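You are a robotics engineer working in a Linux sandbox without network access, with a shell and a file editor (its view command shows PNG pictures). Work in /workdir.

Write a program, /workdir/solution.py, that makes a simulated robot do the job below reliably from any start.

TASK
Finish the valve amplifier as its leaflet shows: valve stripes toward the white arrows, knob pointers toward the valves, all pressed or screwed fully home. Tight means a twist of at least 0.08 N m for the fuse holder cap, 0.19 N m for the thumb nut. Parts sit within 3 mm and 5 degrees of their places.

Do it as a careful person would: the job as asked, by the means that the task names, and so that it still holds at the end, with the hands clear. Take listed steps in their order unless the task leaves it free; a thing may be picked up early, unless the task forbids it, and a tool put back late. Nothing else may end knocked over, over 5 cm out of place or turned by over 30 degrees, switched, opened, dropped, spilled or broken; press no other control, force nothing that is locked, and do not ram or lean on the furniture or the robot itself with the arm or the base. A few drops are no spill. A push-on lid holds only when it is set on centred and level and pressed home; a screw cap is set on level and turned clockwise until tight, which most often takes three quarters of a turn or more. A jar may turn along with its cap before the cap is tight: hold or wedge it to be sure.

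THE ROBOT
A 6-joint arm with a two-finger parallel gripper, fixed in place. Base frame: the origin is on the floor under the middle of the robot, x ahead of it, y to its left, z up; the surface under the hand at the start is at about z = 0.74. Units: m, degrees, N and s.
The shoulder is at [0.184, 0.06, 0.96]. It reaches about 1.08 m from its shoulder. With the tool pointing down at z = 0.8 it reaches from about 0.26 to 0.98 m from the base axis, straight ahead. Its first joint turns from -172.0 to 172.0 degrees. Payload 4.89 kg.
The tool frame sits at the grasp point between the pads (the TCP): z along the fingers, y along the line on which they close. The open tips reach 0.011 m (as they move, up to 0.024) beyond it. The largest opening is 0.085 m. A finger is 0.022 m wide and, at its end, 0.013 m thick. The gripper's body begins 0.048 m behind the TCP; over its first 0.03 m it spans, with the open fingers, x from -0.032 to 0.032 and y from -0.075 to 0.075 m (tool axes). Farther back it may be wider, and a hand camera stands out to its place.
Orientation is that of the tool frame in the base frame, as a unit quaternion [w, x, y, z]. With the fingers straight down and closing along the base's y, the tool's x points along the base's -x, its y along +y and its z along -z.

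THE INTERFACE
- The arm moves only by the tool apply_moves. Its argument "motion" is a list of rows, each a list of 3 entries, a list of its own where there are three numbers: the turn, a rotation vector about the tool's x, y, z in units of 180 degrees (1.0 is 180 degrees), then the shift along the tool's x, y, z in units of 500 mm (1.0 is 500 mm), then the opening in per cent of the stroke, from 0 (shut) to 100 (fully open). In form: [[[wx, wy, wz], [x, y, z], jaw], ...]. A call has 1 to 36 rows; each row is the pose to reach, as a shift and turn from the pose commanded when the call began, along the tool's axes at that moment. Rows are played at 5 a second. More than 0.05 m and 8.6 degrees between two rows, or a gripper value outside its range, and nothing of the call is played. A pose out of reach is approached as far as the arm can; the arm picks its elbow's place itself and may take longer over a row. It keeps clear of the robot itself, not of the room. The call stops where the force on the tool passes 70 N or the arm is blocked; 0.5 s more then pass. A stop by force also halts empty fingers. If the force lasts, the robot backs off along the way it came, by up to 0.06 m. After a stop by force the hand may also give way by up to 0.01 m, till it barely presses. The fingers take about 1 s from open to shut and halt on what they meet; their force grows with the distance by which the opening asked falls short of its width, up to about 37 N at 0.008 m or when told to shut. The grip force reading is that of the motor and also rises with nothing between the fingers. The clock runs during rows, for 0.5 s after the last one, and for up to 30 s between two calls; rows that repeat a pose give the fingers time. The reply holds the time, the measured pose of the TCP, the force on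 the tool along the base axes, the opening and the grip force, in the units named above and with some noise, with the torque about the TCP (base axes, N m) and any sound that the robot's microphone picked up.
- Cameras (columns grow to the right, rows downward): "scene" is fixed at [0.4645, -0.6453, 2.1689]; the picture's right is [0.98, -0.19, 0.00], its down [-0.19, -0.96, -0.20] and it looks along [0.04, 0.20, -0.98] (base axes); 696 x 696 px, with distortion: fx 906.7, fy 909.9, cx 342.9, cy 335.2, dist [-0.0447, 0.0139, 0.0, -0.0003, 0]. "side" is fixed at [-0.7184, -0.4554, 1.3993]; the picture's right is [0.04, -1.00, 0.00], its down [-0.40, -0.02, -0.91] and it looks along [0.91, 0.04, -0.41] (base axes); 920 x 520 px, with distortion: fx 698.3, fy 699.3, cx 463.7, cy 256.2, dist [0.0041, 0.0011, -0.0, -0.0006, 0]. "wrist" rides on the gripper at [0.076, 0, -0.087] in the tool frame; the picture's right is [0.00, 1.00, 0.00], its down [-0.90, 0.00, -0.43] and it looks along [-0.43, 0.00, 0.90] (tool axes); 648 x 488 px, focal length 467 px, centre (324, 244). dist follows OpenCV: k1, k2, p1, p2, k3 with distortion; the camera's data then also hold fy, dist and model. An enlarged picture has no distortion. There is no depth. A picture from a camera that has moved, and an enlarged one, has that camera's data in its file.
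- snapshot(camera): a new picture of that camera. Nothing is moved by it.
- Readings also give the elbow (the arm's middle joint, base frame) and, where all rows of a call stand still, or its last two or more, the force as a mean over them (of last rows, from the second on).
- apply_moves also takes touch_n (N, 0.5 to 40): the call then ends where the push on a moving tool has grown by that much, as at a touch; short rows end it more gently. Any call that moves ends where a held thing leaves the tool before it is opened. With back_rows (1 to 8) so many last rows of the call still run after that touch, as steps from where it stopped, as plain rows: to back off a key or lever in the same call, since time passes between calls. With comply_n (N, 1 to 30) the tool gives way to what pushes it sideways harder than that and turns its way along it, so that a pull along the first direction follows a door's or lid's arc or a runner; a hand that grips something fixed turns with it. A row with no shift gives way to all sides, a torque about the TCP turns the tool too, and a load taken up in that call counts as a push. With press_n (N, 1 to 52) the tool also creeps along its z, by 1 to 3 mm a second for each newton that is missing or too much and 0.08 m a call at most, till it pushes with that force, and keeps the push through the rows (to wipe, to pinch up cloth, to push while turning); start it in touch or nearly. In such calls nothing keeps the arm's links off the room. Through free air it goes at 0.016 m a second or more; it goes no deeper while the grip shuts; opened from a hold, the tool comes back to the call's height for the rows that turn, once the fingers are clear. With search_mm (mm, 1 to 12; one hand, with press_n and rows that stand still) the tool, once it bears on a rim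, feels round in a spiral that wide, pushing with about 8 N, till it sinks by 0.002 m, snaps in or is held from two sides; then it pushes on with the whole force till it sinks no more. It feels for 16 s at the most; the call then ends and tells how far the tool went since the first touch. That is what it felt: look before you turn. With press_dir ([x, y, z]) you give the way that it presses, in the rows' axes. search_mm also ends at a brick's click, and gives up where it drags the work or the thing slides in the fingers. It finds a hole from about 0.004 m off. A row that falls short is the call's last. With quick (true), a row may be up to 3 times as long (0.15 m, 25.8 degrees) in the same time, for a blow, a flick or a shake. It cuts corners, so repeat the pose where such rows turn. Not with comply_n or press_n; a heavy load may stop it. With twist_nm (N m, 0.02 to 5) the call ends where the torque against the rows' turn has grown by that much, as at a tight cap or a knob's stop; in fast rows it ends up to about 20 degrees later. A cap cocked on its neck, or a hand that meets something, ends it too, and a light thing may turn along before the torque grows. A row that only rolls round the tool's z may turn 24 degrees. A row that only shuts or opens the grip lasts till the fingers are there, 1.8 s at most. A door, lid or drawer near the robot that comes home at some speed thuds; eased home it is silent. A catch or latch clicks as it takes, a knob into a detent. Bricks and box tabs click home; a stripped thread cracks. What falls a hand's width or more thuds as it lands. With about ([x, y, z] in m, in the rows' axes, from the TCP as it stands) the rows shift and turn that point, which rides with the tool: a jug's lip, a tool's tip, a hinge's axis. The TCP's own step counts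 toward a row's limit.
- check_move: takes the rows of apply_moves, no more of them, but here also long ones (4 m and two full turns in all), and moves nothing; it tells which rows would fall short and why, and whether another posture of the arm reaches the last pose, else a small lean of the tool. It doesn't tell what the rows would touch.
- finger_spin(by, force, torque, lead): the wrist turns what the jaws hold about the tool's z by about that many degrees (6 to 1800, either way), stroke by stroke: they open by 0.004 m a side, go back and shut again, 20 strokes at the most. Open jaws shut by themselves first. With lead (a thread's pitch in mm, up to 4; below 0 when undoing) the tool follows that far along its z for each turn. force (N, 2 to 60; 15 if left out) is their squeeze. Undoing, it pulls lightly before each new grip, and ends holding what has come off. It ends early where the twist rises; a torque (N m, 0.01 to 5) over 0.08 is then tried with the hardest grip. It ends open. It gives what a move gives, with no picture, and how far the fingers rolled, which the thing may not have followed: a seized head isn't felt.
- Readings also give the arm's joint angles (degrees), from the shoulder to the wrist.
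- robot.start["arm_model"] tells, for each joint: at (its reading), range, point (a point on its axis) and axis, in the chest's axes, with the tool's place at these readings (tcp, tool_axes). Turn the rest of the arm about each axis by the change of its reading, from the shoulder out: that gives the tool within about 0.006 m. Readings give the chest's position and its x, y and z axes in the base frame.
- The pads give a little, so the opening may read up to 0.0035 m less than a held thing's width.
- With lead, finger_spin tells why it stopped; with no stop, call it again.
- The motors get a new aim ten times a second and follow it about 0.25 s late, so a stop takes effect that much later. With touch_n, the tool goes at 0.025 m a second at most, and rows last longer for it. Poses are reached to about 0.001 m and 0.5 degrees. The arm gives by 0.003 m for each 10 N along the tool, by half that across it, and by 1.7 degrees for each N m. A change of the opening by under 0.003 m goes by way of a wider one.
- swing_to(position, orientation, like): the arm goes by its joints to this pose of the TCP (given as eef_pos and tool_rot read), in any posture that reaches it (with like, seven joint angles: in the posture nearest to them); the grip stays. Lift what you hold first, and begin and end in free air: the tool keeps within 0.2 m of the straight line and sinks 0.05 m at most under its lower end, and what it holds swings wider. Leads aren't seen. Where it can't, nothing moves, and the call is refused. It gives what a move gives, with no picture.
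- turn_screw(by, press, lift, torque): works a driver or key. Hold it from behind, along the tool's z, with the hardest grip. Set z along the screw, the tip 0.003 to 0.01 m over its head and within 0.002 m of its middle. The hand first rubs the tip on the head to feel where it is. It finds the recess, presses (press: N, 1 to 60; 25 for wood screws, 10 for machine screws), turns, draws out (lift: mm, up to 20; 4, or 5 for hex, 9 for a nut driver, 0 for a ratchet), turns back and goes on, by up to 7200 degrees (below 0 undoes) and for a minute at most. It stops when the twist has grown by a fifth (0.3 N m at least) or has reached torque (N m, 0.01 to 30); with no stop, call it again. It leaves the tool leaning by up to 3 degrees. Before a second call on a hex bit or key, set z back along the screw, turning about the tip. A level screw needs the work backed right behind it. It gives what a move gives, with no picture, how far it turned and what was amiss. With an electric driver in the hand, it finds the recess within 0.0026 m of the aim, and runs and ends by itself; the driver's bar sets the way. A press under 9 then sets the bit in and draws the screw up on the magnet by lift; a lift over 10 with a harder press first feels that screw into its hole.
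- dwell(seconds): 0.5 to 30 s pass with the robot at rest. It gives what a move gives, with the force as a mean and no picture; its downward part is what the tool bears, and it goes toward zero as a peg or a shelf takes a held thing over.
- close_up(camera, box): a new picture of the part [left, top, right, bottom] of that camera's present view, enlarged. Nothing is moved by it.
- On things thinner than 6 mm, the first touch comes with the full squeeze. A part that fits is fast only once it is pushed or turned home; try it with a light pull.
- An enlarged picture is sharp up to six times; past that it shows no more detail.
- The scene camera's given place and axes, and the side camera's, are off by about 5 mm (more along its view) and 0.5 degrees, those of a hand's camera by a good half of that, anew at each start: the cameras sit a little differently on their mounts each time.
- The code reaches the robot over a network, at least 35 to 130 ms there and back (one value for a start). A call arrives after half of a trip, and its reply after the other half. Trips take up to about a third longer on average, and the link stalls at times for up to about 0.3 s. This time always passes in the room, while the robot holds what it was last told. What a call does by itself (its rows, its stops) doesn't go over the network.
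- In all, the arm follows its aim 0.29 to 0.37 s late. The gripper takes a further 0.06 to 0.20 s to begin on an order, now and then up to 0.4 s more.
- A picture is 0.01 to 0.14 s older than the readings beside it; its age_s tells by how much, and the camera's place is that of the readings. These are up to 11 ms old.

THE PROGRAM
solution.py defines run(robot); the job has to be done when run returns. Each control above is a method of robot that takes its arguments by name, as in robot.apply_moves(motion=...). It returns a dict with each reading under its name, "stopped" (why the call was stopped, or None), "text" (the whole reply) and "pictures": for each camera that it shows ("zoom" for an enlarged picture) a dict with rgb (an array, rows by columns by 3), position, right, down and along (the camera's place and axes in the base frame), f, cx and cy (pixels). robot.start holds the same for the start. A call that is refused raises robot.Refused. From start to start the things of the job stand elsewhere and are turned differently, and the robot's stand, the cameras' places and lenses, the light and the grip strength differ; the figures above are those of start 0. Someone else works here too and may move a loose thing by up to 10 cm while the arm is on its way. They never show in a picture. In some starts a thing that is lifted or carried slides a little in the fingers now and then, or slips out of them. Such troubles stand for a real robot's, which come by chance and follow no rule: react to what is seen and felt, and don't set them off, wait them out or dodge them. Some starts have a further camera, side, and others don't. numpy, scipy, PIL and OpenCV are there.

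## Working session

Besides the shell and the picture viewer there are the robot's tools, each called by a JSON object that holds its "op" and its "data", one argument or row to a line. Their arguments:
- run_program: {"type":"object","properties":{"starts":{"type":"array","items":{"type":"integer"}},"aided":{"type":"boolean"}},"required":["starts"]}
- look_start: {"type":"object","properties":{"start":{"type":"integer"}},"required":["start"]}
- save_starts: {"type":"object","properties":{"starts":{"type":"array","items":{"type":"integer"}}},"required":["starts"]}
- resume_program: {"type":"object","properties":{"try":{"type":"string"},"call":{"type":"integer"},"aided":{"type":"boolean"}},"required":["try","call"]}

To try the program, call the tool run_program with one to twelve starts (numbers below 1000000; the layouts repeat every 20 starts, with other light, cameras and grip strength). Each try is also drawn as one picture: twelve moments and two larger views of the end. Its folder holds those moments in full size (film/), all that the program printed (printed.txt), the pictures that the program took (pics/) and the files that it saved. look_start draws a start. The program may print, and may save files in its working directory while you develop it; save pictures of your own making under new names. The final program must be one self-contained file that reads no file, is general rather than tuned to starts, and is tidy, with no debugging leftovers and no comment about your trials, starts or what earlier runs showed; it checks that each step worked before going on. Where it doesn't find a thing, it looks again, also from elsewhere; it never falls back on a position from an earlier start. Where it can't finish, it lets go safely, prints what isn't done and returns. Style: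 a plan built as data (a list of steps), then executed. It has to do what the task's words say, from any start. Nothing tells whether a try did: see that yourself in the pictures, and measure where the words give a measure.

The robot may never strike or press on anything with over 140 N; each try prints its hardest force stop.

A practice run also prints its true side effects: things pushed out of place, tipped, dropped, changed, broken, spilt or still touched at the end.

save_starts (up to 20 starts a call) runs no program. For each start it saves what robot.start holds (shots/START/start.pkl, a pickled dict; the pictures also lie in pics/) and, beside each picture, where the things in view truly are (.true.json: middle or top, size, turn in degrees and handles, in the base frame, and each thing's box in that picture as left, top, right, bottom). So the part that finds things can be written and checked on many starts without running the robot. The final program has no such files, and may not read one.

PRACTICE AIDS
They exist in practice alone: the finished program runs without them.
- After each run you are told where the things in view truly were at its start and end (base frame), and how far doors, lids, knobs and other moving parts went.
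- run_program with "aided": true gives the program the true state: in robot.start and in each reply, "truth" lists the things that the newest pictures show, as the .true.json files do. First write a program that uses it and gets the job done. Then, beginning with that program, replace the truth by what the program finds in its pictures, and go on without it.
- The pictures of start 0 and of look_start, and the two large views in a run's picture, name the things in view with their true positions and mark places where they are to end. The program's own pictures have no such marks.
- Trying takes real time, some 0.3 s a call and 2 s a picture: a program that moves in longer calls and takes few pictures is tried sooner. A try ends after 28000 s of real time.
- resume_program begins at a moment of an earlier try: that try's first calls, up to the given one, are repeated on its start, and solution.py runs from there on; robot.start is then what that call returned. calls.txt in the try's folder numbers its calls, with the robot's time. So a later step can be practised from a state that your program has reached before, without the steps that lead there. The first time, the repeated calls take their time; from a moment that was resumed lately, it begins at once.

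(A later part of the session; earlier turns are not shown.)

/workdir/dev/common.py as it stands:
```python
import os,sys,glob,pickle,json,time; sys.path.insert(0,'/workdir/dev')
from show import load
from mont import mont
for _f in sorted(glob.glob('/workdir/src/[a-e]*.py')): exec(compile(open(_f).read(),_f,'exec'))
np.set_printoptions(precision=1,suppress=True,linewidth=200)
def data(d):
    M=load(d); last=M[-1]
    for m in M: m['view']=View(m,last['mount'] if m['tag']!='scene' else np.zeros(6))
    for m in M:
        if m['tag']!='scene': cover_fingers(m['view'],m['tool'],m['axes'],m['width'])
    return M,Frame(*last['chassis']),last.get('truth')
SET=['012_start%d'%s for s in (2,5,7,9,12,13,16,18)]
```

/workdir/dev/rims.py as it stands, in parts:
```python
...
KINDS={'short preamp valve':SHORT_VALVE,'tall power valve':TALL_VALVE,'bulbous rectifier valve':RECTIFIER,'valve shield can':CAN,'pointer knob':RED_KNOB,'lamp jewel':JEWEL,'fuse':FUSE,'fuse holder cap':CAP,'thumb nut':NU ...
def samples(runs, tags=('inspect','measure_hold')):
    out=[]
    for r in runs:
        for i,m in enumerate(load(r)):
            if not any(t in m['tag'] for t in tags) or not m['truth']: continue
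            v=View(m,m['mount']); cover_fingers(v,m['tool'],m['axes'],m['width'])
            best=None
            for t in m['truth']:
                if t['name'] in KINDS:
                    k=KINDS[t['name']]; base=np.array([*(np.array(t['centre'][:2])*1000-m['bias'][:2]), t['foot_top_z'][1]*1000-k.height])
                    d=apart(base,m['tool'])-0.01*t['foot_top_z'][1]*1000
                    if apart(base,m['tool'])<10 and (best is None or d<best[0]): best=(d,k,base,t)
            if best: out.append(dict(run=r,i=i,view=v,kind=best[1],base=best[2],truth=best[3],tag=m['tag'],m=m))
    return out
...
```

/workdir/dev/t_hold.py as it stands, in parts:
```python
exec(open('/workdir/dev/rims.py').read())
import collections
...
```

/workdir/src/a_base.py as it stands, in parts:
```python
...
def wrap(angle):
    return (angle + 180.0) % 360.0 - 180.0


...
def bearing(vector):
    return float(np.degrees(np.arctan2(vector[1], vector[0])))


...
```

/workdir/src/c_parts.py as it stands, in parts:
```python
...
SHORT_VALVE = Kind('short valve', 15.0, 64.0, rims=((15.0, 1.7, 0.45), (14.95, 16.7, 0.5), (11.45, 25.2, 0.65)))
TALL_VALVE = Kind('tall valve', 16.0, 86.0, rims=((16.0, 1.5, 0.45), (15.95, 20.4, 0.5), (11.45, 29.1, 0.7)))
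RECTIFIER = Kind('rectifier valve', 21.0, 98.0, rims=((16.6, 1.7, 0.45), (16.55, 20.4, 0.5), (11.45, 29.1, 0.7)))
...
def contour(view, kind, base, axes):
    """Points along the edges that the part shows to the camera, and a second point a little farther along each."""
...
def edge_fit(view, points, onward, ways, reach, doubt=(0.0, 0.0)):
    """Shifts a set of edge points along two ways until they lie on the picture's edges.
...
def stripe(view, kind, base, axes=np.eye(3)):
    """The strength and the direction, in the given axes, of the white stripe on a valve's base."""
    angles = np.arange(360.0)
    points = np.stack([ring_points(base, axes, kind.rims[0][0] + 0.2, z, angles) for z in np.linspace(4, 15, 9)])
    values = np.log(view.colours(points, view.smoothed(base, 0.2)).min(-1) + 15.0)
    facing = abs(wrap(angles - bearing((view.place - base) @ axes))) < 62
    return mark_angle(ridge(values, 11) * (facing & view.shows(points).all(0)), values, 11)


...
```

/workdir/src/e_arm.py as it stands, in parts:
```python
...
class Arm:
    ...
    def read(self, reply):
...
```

```bash
cd /workdir && cat > dev/t_mark.py <<'EOF'
exec(open('/workdir/dev/rims.py').read())
import collections
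res=collections.defaultdict(list)
for run in sys.argv[1:]:
    for s in samples([os.path.basename(run)],('measure_hold',)):
        m=s['m']; ax=m['axes']*[-1,1,-1]; k=s['kind']; v=s['view']
        if k not in (SHORT_VALVE,TALL_VALVE,RECTIFIER): continue
        true=wrap(s['truth']['yaw']-90-bearing(ax[:,0]))
        tb=(s['base']-m['tool'])@ax
        b=m['tool']+ax@[0,0,tb[2]]
        sc,sh=edge_fit(v,*contour(v,k,b,ax),ax.T[[0,2]],(3,0) if 'grasp' in s['tag'] else (4,22),(0.03,0.008)); b1=b+sh
        s1,m1=stripe(v,k,b1,ax)
        sc2,sh=edge_fit(v,*contour(v,k,b1,ax),ax.T[[0,1]],1.5); b2=b1+sh
        s2,m2=stripe(v,k,b2,ax)
        s3,m3=stripe(v,k,s['base'],ax)
        print(run[-9:],s['i'],k.name[:5],'G' if 'grasp' in s['tag'] else 'F','turn %4.0f'%wrap(true-180),'| %.2f %.2f %5.1f | %.2f %.2f %5.1f | true centre %.2f %5.1f'%(sc,s1,wrap(m1-true),sc2,s2,wrap(m2-true),s3,wrap(m3-true)),(b2-m['tool'])@ax-tb,'y',round(tb[1],1))
EOF
python3 dev/t_mark.py runs/015_start[0124] runs/016_start*
```

```text
15_start0 17 short G turn   60 | 0.48 0.61  -5.4 | 0.57 0.18  -0.9 | true centre 0.61  -5.4 [-0.2  0.5 -0. ] y -0.0
15_start0 19 short F turn   60 | 0.51 0.46  -4.9 | 0.61 0.32  -0.0 | true centre 0.45  -9.8 [0.2 0.9 1.5] y -0.3
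15_start0 23 short G turn  -45 | 0.55 0.42  -1.6 | 0.61 0.44   0.2 | true centre 0.36  -4.6 [-0.2  0.7 -0. ] y -0.5
15_start0 25 short F turn  -46 | 0.62 0.51  -0.5 | 0.63 0.52   0.2 | true centre 0.52   0.4 [0.6 0.  0.3] y 0.1
15_start0 29 tall  G turn   45 | 0.40 0.61  -4.6 | 0.62 0.60  -0.2 | true centre 0.47  -6.1 [ 0.7  0.8 -0. ] y 0.0
15_start0 31 tall  F turn   44 | 0.52 0.47  -1.4 | 0.64 0.45   2.1 | true centre 0.47  -2.2 [ 0.7  0.5 -0.9] y 0.1
15_start0 35 tall  G turn   50 | 0.40 0.63  -4.5 | 0.62 0.54   0.5 | true centre 0.64  -5.0 [-0.   0.7 -0. ] y -0.2
15_start0 37 tall  F turn   50 | 0.43 0.50  -5.6 | 0.67 0.45  -0.5 | true centre 0.47  -1.8 [-0.3  0.3  2. ] y 0.5
15_start0 41 recti G turn   64 | 0.30 0.11 -12.2 | 0.52 0.02 -125.8 | true centre -0.00 115.9 [ 0.3 -0.1  0. ] y 1.3
15_start0 43 recti F turn   65 | 0.25 0.02 -129.3 | 0.48 0.03 -122.7 | true centre 0.23  -5.6 [-0.4  0.5  0.5] y 0.9
15_start1 17 short G turn   60 | 0.51 0.02 -117.4 | 0.58 0.51   0.7 | true centre 0.36   1.8 [-0.3 -0.1  0. ] y -0.3
15_start1 19 short F turn   60 | 0.57 0.20   2.8 | 0.64 0.46   0.4 | true centre 0.45   0.7 [-0.3  0.   0.8] y -0.4
15_start1 23 short G turn  -45 | 0.49 0.76   3.1 | 0.61 0.76   0.4 | true centre 0.76   0.2 [ 0.  0. -0.] y -0.5
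15_start1 25 short F turn  -45 | 0.53 0.64   3.6 | 0.64 0.63   0.9 | true centre 0.63   0.9 [-0.3 -0.   0.7] y -0.4
15_start1 29 tall  G turn   45 | 0.61 0.72  -1.2 | 0.62 0.72  -0.6 | true centre 0.77   1.8 [-0.4 -0.3  0. ] y 0.4
15_start1 31 tall  F turn   45 | 0.67 0.61   0.5 | 0.69 0.62  -0.6 | true centre 0.62   2.1 [-0.6 -0.3  0. ] y 0.1
15_start1 35 tall  G turn   50 | 0.54 0.59  -2.7 | 0.60 0.58  -1.0 | true centre 0.59  -2.4 [-0.5  0.3 -0. ] y -0.0
15_start1 37 tall  F turn   50 | 0.68 0.56   1.0 | 0.70 0.58  -0.2 | true centre 0.53   4.0 [-0.6 -0.4 -0.4] y 0.3
15_start1 41 recti G turn   65 | 0.44 0.27  -5.5 | 0.56 0.30  -0.7 | true centre -0.00 115.2 [-0.1 -0.6  0. ] y 1.0
15_start1 43 recti F turn   65 | 0.29 0.17  -7.9 | 0.49 0.18   0.1 | true centre 0.05 -120.4 [-0.2 -0.4 -0.2] y 1.1
15_start2 17 short G turn   60 | 0.56 0.59  -2.6 | 0.60 0.53  -0.2 | true centre 0.60  -2.7 [-0.4  0.3  0. ] y -0.1
15_start2 19 short F turn   60 | 0.67 0.39   0.5 | 0.67 0.40   0.4 | true centre 0.09 -117.3 [-0.5 -0.6 -0.1] y 0.6
15_start2 23 short G turn  -45 | 0.56 0.63   0.7 | 0.57 0.62  -0.0 | true centre 0.62  -0.5 [-0.5 -0.   0. ] y -0.1
15_start2 25 short F turn  -45 | 0.59 0.53  -2.3 | 0.67 0.56   0.2 | true centre 0.51  -2.9 [-0.3  0.4 -0.8] y -0.0
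15_start2 29 tall  G turn   45 | 0.63 0.74  -0.9 | 0.65 0.75  -0.3 | true centre 0.75  -1.2 [-0.2  0.2 -0. ] y -0.1
15_start2 31 tall  F turn   45 | 0.65 0.68  -1.0 | 0.69 0.68   0.2 | true centre 0.68   0.7 [ 0.3 -0.1 -0.1] y 0.3
15_start2 35 tall  G turn   50 | 0.60 0.59   0.8 | 0.61 0.60   0.1 | true centre 0.59   0.3 [ 0.3 -0.1 -0. ] y -0.0
15_start2 37 tall  F turn   50 | 0.66 0.64   1.3 | 0.67 0.64   0.7 | true centre 0.62   3.4 [ 0.  -0.4  0.2] y 0.3
15_start2 41 recti G turn   65 | 0.38 0.15  -6.0 | 0.55 0.14   0.1 | true centre 0.16  -4.0 [ 0.   0.4 -0. ] y 0.3
15_start2 43 recti F turn   65 | 0.33 0.30  -6.4 | 0.47 0.34   0.4 | true centre 0.03 -105.7 [-0.9 -0.4  0. ] y 1.1
15_start4 17 short G turn   60 | 0.57 0.57  -2.8 | 0.61 0.48  -0.3 | true centre 0.06   2.4 [-0.6 -0.4  0. ] y 0.6
15_start4 19 short F turn   60 | 0.62 0.47  -1.7 | 0.67 0.38   0.4 | true centre 0.51  -2.7 [-0.5  0.4  0.2] y -0.2
15_start4 23 short G turn  -44 | 0.54 0.65  -2.2 | 0.59 0.68  -0.5 | true centre 0.54  -5.9 [-0.6  0.6 -0. ] y -0.4
15_start4 25 short F turn  -45 | 0.57 0.57  -2.5 | 0.64 0.60  -0.4 | true centre 0.60   1.5 [-0.1 -0.3  0.3] y 0.6
15_start4 29 tall  G turn   45 | 0.47 0.72  -2.9 | 0.63 0.72  -0.4 | true centre 0.73   0.8 [-0.4 -0.1 -0. ] y 0.6
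15_start4 31 tall  F turn   45 | 0.64 0.60  -1.7 | 0.70 0.60  -0.1 | true centre 0.58   2.3 [-0.2 -0.4  0.7] y 0.6
15_start4 35 tall  G turn   50 | 0.62 0.56   0.1 | 0.62 0.56   0.3 | true centre 0.55   2.3 [ 0.1 -0.3 -0. ] y 0.3
15_start4 37 tall  F turn   50 | 0.69 0.58   1.7 | 0.71 0.60   0.6 | true centre 0.61  -0.7 [-0.4  0.3  0.3] y -0.4
15_start4 41 recti G turn   66 | 0.29 0.16 -13.5 | 0.57 0.25  -1.2 | true centre 0.26  -4.0 [-0.1  0.2 -0. ] y 0.9
15_start4 43 recti F turn   66 | 0.32 0.24  -7.8 | 0.49 0.27  -0.3 | true centre 0.01 -119.9 [-0.1 -0.3 -1. ] y 1.0
16_start0 18 short G turn   60 | 0.45 0.60  -7.7 | 0.57 0.14  -0.5 | true centre 0.60  -6.2 [0.1 0.6 0. ] y 0.2
16_start0 20 short F turn   60 | 0.53 0.37  -1.4 | 0.59 -0.00 114.2 | true centre 0.42  -2.3 [ 1.1  0.2 -2.3] y 0.2
16_start0 24 tall  G turn    0 | 0.43 0.97  -2.4 | 0.62 0.97  -0.3 | true centre 0.93  -2.7 [0.6 0.6 0. ] y -0.1
16_start0 26 tall  F turn   10 | 0.54 0.60  -1.4 | 0.65 0.59   0.1 | true centre 0.60  -1.7 [ 0.6  0.4 -0. ] y -0.1
16_start0 32 recti G turn   64 | 0.32 0.20 -10.6 | 0.50 0.00 -121.7 | true centre 0.15  -9.9 [0.2 0.9 0. ] y 0.4
16_start0 35 recti G turn   65 | 0.40 0.02 -126.9 | 0.47 -0.00 115.3 | true centre -0.00 115.3 [-0.1 -0.2 -0. ] y 0.8
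16_start0 37 recti F turn   63 | 0.27 0.16 -13.3 | 0.46 0.03 -81.6 | true centre 0.21 -10.1 [0.4 1.  0. ] y 0.2
16_start0 40 recti G turn   65 | 0.40 0.28  -6.1 | 0.50 -0.00 114.7 | true centre 0.26  -6.6 [0.1 0.8 0. ] y 0.1
16_start0 42 recti F turn   65 | 0.39 0.18  -5.2 | 0.47 0.02 -83.6 | true centre 0.02 -81.5 [ 0.2 -0.6 -0. ] y 1.3
16_start1 18 short G turn   60 | 0.59 0.46   1.4 | 0.59 0.52   0.6 | true centre 0.48   0.9 [-0.3  0.   0. ] y -0.1
16_start1 20 short F turn   60 | 0.63 0.34   1.8 | 0.64 0.42   0.7 | true centre 0.01 -117.8 [ 0.4 -0.9 -0.7] y 0.8
16_start1 24 tall  G turn   -0 | 0.59 1.09   0.9 | 0.64 1.09   0.0 | true centre 1.07  -0.6 [0.2 0.2 0. ] y -0.5
16_start1 26 tall  F turn   -0 | 0.65 0.86   1.1 | 0.71 0.86   0.2 | true centre 0.86   0.9 [ 0.2 -0.2 -0.5] y -0.0
16_start1 30 recti G turn   65 | 0.36 0.24  -7.7 | 0.56 0.24  -0.3 | true centre 0.00 -111.5 [ 0.1 -0.3 -0. ] y 1.0
16_start1 32 recti F turn   64 | 0.42 0.27  -3.5 | 0.51 0.21   0.9 | true centre 0.01 -115.7 [-0.  -0.4  0.5] y 0.8
6_start10 21 short G turn   61 | 0.56 0.41   1.6 | 0.58 0.56  -0.5 | true centre 0.55  -0.4 [-0.7  0.1 -0. ] y -0.3
6_start10 23 short F turn   60 | 0.63 0.34   0.7 | 0.63 0.33   0.8 | true centre 0.26   2.6 [ 0.7 -0.3 -1. ] y 0.3
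6_start10 27 tall  G turn    1 | 0.55 1.08   1.2 | 0.63 1.07  -0.0 | true centre 1.08  -0.5 [-0.1  0.1 -0. ] y -0.5
6_start10 29 tall  F turn   -0 | 0.63 0.75   1.6 | 0.68 0.74   0.6 | true centre 0.75   3.8 [ 0.1 -0.9 -0.9] y 0.6
6_start10 33 recti G turn   65 | 0.46 0.36  -2.5 | 0.53 0.29   0.5 | true centre 0.31   0.4 [-0.  0.  0.] y 0.3
6_start10 35 recti F turn   63 | 0.29 0.10 -12.0 | 0.44 0.32  -2.9 | true centre 0.32  -2.9 [-0.1  0.   0.8] y 0.9
6_start10 38 recti G turn   65 | 0.46 0.36  -1.5 | 0.54 0.20   1.5 | true centre -0.00 115.1 [ 0.1 -0.4  0. ] y 0.7
6_start10 40 recti F turn   65 | 0.42 0.31  -2.7 | 0.46 0.29   0.5 | true centre 0.02 -81.4 [-0.2 -0.8  0.1] y 1.1
16_start4 18 short G turn   60 | 0.57 0.57  -3.2 | 0.61 0.51  -0.8 | true centre 0.45   0.3 [-0.6 -0.  -0. ] y 0.2
16_start4 20 short F turn   60 | 0.64 0.44  -2.0 | 0.66 0.38  -0.5 | true centre 0.23   2.1 [-0.9 -0.1 -0.3] y 0.3
16_start4 24 tall  G turn    0 | 0.61 1.07  -0.4 | 0.63 1.07   0.1 | true centre 1.09  -2.1 [-0.3  0.6 -0. ] y -0.5
16_start4 26 tall  F turn    0 | 0.67 0.74   0.4 | 0.68 0.73   0.2 | true centre 0.74  -0.2 [ 0.2  0.1 -0.7] y -0.2
16_start4 32 recti G turn   64 | 0.29 0.19 -11.8 | 0.57 0.26   0.2 | true centre 0.23   0.8 [-0.5 -0.  -0. ] y 1.2
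16_start4 35 recti G turn   65 | 0.29 0.16 -12.6 | 0.57 0.20   0.5 | true centre 0.00 -86.9 [ 0.  -0.2  0. ] y 1.3
16_start4 38 recti G turn   65 | 0.44 0.26  -4.7 | 0.55 0.13   0.3 | true centre 0.01 -82.9 [-0.6 -0.5  0. ] y 1.0
16_start4 40 recti F turn   65 | 0.43 0.31  -2.3 | 0.48 0.14   0.6 | true centre 0.01 -83.8 [-1.1 -0.3  1.2] y 0.7
```

```bash
cd /workdir && sed -i 's/axes))) < 62/axes))) < 73/' src/c_parts.py && python3 dev/t_mark.py runs/015_start[0124689] runs/016_start* | awk '$3=="recti" || $6>55' | cut -c1-85 | awk '{print $1,$2,$3,$4,$6,$12,$13,$14}' | column -c 200; grep -h "profile\|twist \|seated" runs/016_*/log.txt | cut -c1-220; grep -h "\* panel" runs/01[56]_*/log.txt | awk '{print $3}' | sort | uniq -c
```

```text
  * seated fuse holder cap 1076.50
  * seated thumb nut 2163.60
  * profile 36.50 [10 12 14  6  6  2  3 -2  3 20 17 24 15 28 14 26 27 28 35 49 40 40 38 32]
  * twist 2 ['0.20: -0.01 STOP 1 -0.09', '0.25: -0.03 STOP 1 -0.03', '0.30: 0.01 STOP 22 -0.15'] False
  * twist 6 ['0.20: 0.02 STOP 1 -0.15', '0.25: 0.01 STOP 1 -0.04', '0.30: -0.02 STOP 23 -0.07'] False
  * twist 20 ['0.20: 0.00 STOP 1 -0.12', '0.25: 0.03 STOP 4 -0.18', '0.30: -0.02 STOP 26 0.09'] False
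  * seated thumb nut 2167.00
  * profile 36.70 [23 26 25 27 27 33 34 31 26 22 23 16  8 11  5  4 -7  2 11 28 45 53 43 36]
  * twist 2 ['0.20: -0.11 STOP 3 -0.17', '0.25: 0.03 STOP 0 0.07', '0.30: -0.03 STOP 1 -0.15'] False
  * twist 6 ['0.20: -0.04 STOP 4 -0.21', '0.25: 0.06 STOP 1 0.03', '0.30: 0.03 STOP 2 -0.12'] False
  * twist 20 ['0.20: -0.04 STOP 6 0.14', '0.25: 0.10 STOP 2 -0.01', '0.30: -0.02 STOP 30 -0.01'] False
  * seated fuse holder cap 1082.20
  * seated thumb nut 2167.60
  * profile 41.20 [26 27 28 25 30 38 41 32 33 25 24 13 16  9 10  2 -5 -1 14 26 45 54 46 42]
  * twist 2 ['0.20: -0.06 STOP 3 -0.21', '0.25: 0.06 STOP 0 0.07', '0.30: 0.02 STOP 1 -0.14'] False
  * twist 6 ['0.20: -0.02 STOP 3 -0.18', '0.25: 0.05 STOP 1 0.07', '0.30: 0.01 STOP 1 -0.15'] False
  * twist 20 ['0.20: -0.05 STOP 4 -0.20', '0.25: 0.06 STOP 0 0.00', '0.30: -0.01 STOP 5 -0.16'] False
  * seated thumb nut 2152.00
  * profile 41.90 [ 1 13 25 27 27 26 23 28 43 55 39 39 33 33 30 22 21 20 13  6  6  0 -6 -1]
  * twist 2 ['0.20: -0.01 STOP 15 -0.17', '0.25: -0.04 STOP 8 -0.22', '0.30: 0.04 STOP 2 -0.14'] False
  * twist 6 ['0.20: -0.01 STOP 15 -0.22', '0.25: 0.00 STOP 8 -0.14', '0.30: 0.00 STOP 2 -0.15'] False
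  * twist 20 ['0.20: -0.01 STOP 17 -0.05', '0.25: 0.01 STOP 9 -0.11', '0.30: 0.01 STOP 3 -0.04'] False
  * seated fuse holder cap 1075.30
  * seated thumb nut 2163.60
  * profile 21.90 [12 13  9  2  7  1  2  5 12 17 22 19 24 21 22 20 22 27 30 28 30 25 27 19]
  * twist 2 ['0.20: 0.00 STOP 1 -0.22', '0.25: 0.00 STOP 1 -0.07', '0.30: -0.01 STOP 24 -0.15'] False
  * twist 6 ['0.20: 0.01 STOP 1 -0.13', '0.25: 0.03 STOP 3 -0.02', '0.30: 0.04 STOP 27 0.00'] False
  * twist 20 ['0.20: 0.01 STOP 2 -0.12', '0.25: 0.02 STOP 35 -0.05', '0.30: -0.02 free 70 0.25'] False
  * seated thumb nut 2150.60
  * profile 21.70 [11 10  8  5 10  6  1 -2 14 18 16 13 24 19 20 26 24 24 28 28 36 24 25 26]
  * twist 2 ['0.20: -0.02 STOP 1 -0.24', '0.25: 0.00 STOP 1 -0.04', '0.30: -0.01 STOP 25 -0.16'] False
  * twist 6 ['0.20: -0.04 STOP 2 -0.19', '0.25: 0.02 STOP 2 -0.09', '0.30: -0.04 STOP 26 0.00'] False
  * twist 20 ['0.20: -0.05 STOP 2 -0.13', '0.25: 0.02 STOP 4 -0.05', '0.30: -0.01 free 70 0.23'] False
  * seated fuse holder cap 1083.70
  * seated thumb nut 2163.10
  * profile 20.40 [ 9  6  7  2 -1 11  8  9 14 17 20 14 22 25 25 27 24 23 26 24 24 24 23 22]
  * twist 2 ['0.20: 0.00 STOP 1 -0.18', '0.25: -0.03 STOP 30 -0.18', '0.30: 0.01 STOP 24 -0.11'] False
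  * twist 6 ['0.20: -0.03 STOP 1 -0.13', '0.25: 0.03 STOP 32 0.06', '0.30: -0.05 STOP 27 -0.03'] False
  * twist 20 ['0.20: 0.01 STOP 2 -0.02', '0.25: -0.01 STOP 69 0.00', '0.30: 0.03 free 70 0.11'] False
  * seated thumb nut 2158.00
  * profile 20.90 [21 25 23 24 27 31 33 22 24 17 13 17 15 11 12  7  7  8 -6 -3  2 11 25 34]
  * twist 2 ['0.20: -0.03 STOP 8 -0.21', '0.25: -0.02 STOP 2 -0.20', '0.30: 0.00 STOP 33 -0.05'] False
  * twist 6 ['0.20: -0.02 STOP 10 -0.11', '0.25: -0.04 STOP 2 -0.16', '0.30: 0.04 STOP 70 0.02'] False
  * twist 20 ['0.20: 0.05 STOP 14 0.00', '0.25: -0.04 STOP 4 0.04', '0.30: 0.02 free 70 0.33'] False
      4 0.29
      4 0.30
      7 0.31
      3 0.32
     11 0.33
      6 0.34
      6 0.35
      4 0.36
      1 0.38
      1 0.39
      1 0.49
      1 0.50
      1 0.51
      3 0.53
      1 0.54
      1 0.62
      1 0.63
      3 0.64
      2 0.65
      7 0.66
     24 0.67
     22 0.68
     11 0.69
     14 0.70
     32 0.71
     24 0.72
     11 0.73
      8 0.74
      9 0.75
      1 0.76bash: column: command not found
```

```bash
cd /workdir && for f in runs/01[56]_*/log.txt; do awk -v f=$f '/^==/{s=$0} /\* panel/{ if ($3<0.64 && s !~ /guard/) print f, s, $0}' $f; done | cut -c1-150; python3 dev/t_mark.py runs/015_start[0124689] runs/016_start* | awk '$3=="recti" || $6>55 {printf "%s %s %s %s %s| ", $3,$4,$6,$13,$14} NR%8==0{print ""}'
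```

```text
runs/015_start0/log.txt == screw_nut    * panel 0.63 [-0.   0.1  0. ]
runs/016_start0/log.txt == screw_on thumb nut   * panel 0.53 [-0.1  0.2  0. ]
runs/016_start0/log.txt == screw_on thumb nut   * panel 0.49 [0.3 0.  0. ]
runs/016_start1/log.txt == screw_on thumb nut   * panel 0.54 [-0.2  0.2  0. ]
runs/016_start1/log.txt == screw_on thumb nut   * panel 0.53 [ 0.1 -0.1  0. ]
runs/016_start10/log.txt == screw_on thumb nut   * panel 0.53 [-0.4 -0.1  0. ]
runs/016_start10/log.txt == screw_on thumb nut   * panel 0.51 [0.3 0.1 0. ]
runs/016_start4/log.txt == screw_on thumb nut   * panel 0.62 [ 0.  -0.1  0. ]
runs/016_start4/log.txt == screw_on thumb nut   * panel 0.50 [-0.  -0.4  0. ]
short G 60 0.32 -0.3| short F 60 0.39 0.3| 
recti G 64 0.10 -0.1| recti F 65 0.17 -1.4| short G 60 0.51 0.7| short F 60 0.46 0.4| 
recti G 65 0.34 -0.4| recti F 65 0.25 0.5| short G 60 0.53 -0.2| short F 60 0.40 0.4| 
recti G 65 0.15 0.4| recti F 65 0.34 0.4| short G 60 0.48 -0.3| short F 60 0.38 0.4| 
recti G 66 0.25 -0.8| recti F 66 0.28 -0.1| 
short G 60 0.64 0.1| short F 60 0.54 -1.2| 
recti G 65 0.44 0.1| recti F 65 0.12 3.7| short G 60 0.57 -0.6| short F 60 0.42 1.3| 
recti G 65 0.17 0.8| recti F 65 0.28 1.3| short G 60 0.54 -0.5| short F 60 0.43 0.3| 
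recti G 65 0.31 0.2| recti F 64 0.34 -0.0| short G 60 0.29 0.3| short F 60 0.17 3.2| 
recti G 64 0.05 1.1| recti G 65 -0.00 115.3| recti F 63 0.08 2.4| recti G 65 -0.00 114.7| recti F 65 0.02 -83.6| short G 60 0.52 0.6| 
short F 60 0.42 0.7| recti G 65 0.32 0.1| recti F 64 0.30 1.4| short G 61 0.56 -0.5| short F 60 0.33 0.8| 
recti G 65 0.35 0.9| recti F 63 0.32 -2.9| recti G 65 0.34 2.0| recti F 65 0.33 0.7| short G 60 0.51 -0.8| short F 60 0.38 -0.5| 
recti G 64 0.26 0.2| recti G 65 0.22 0.8| recti G 65 0.23 1.4| recti F 65 0.26 1.4| 
```

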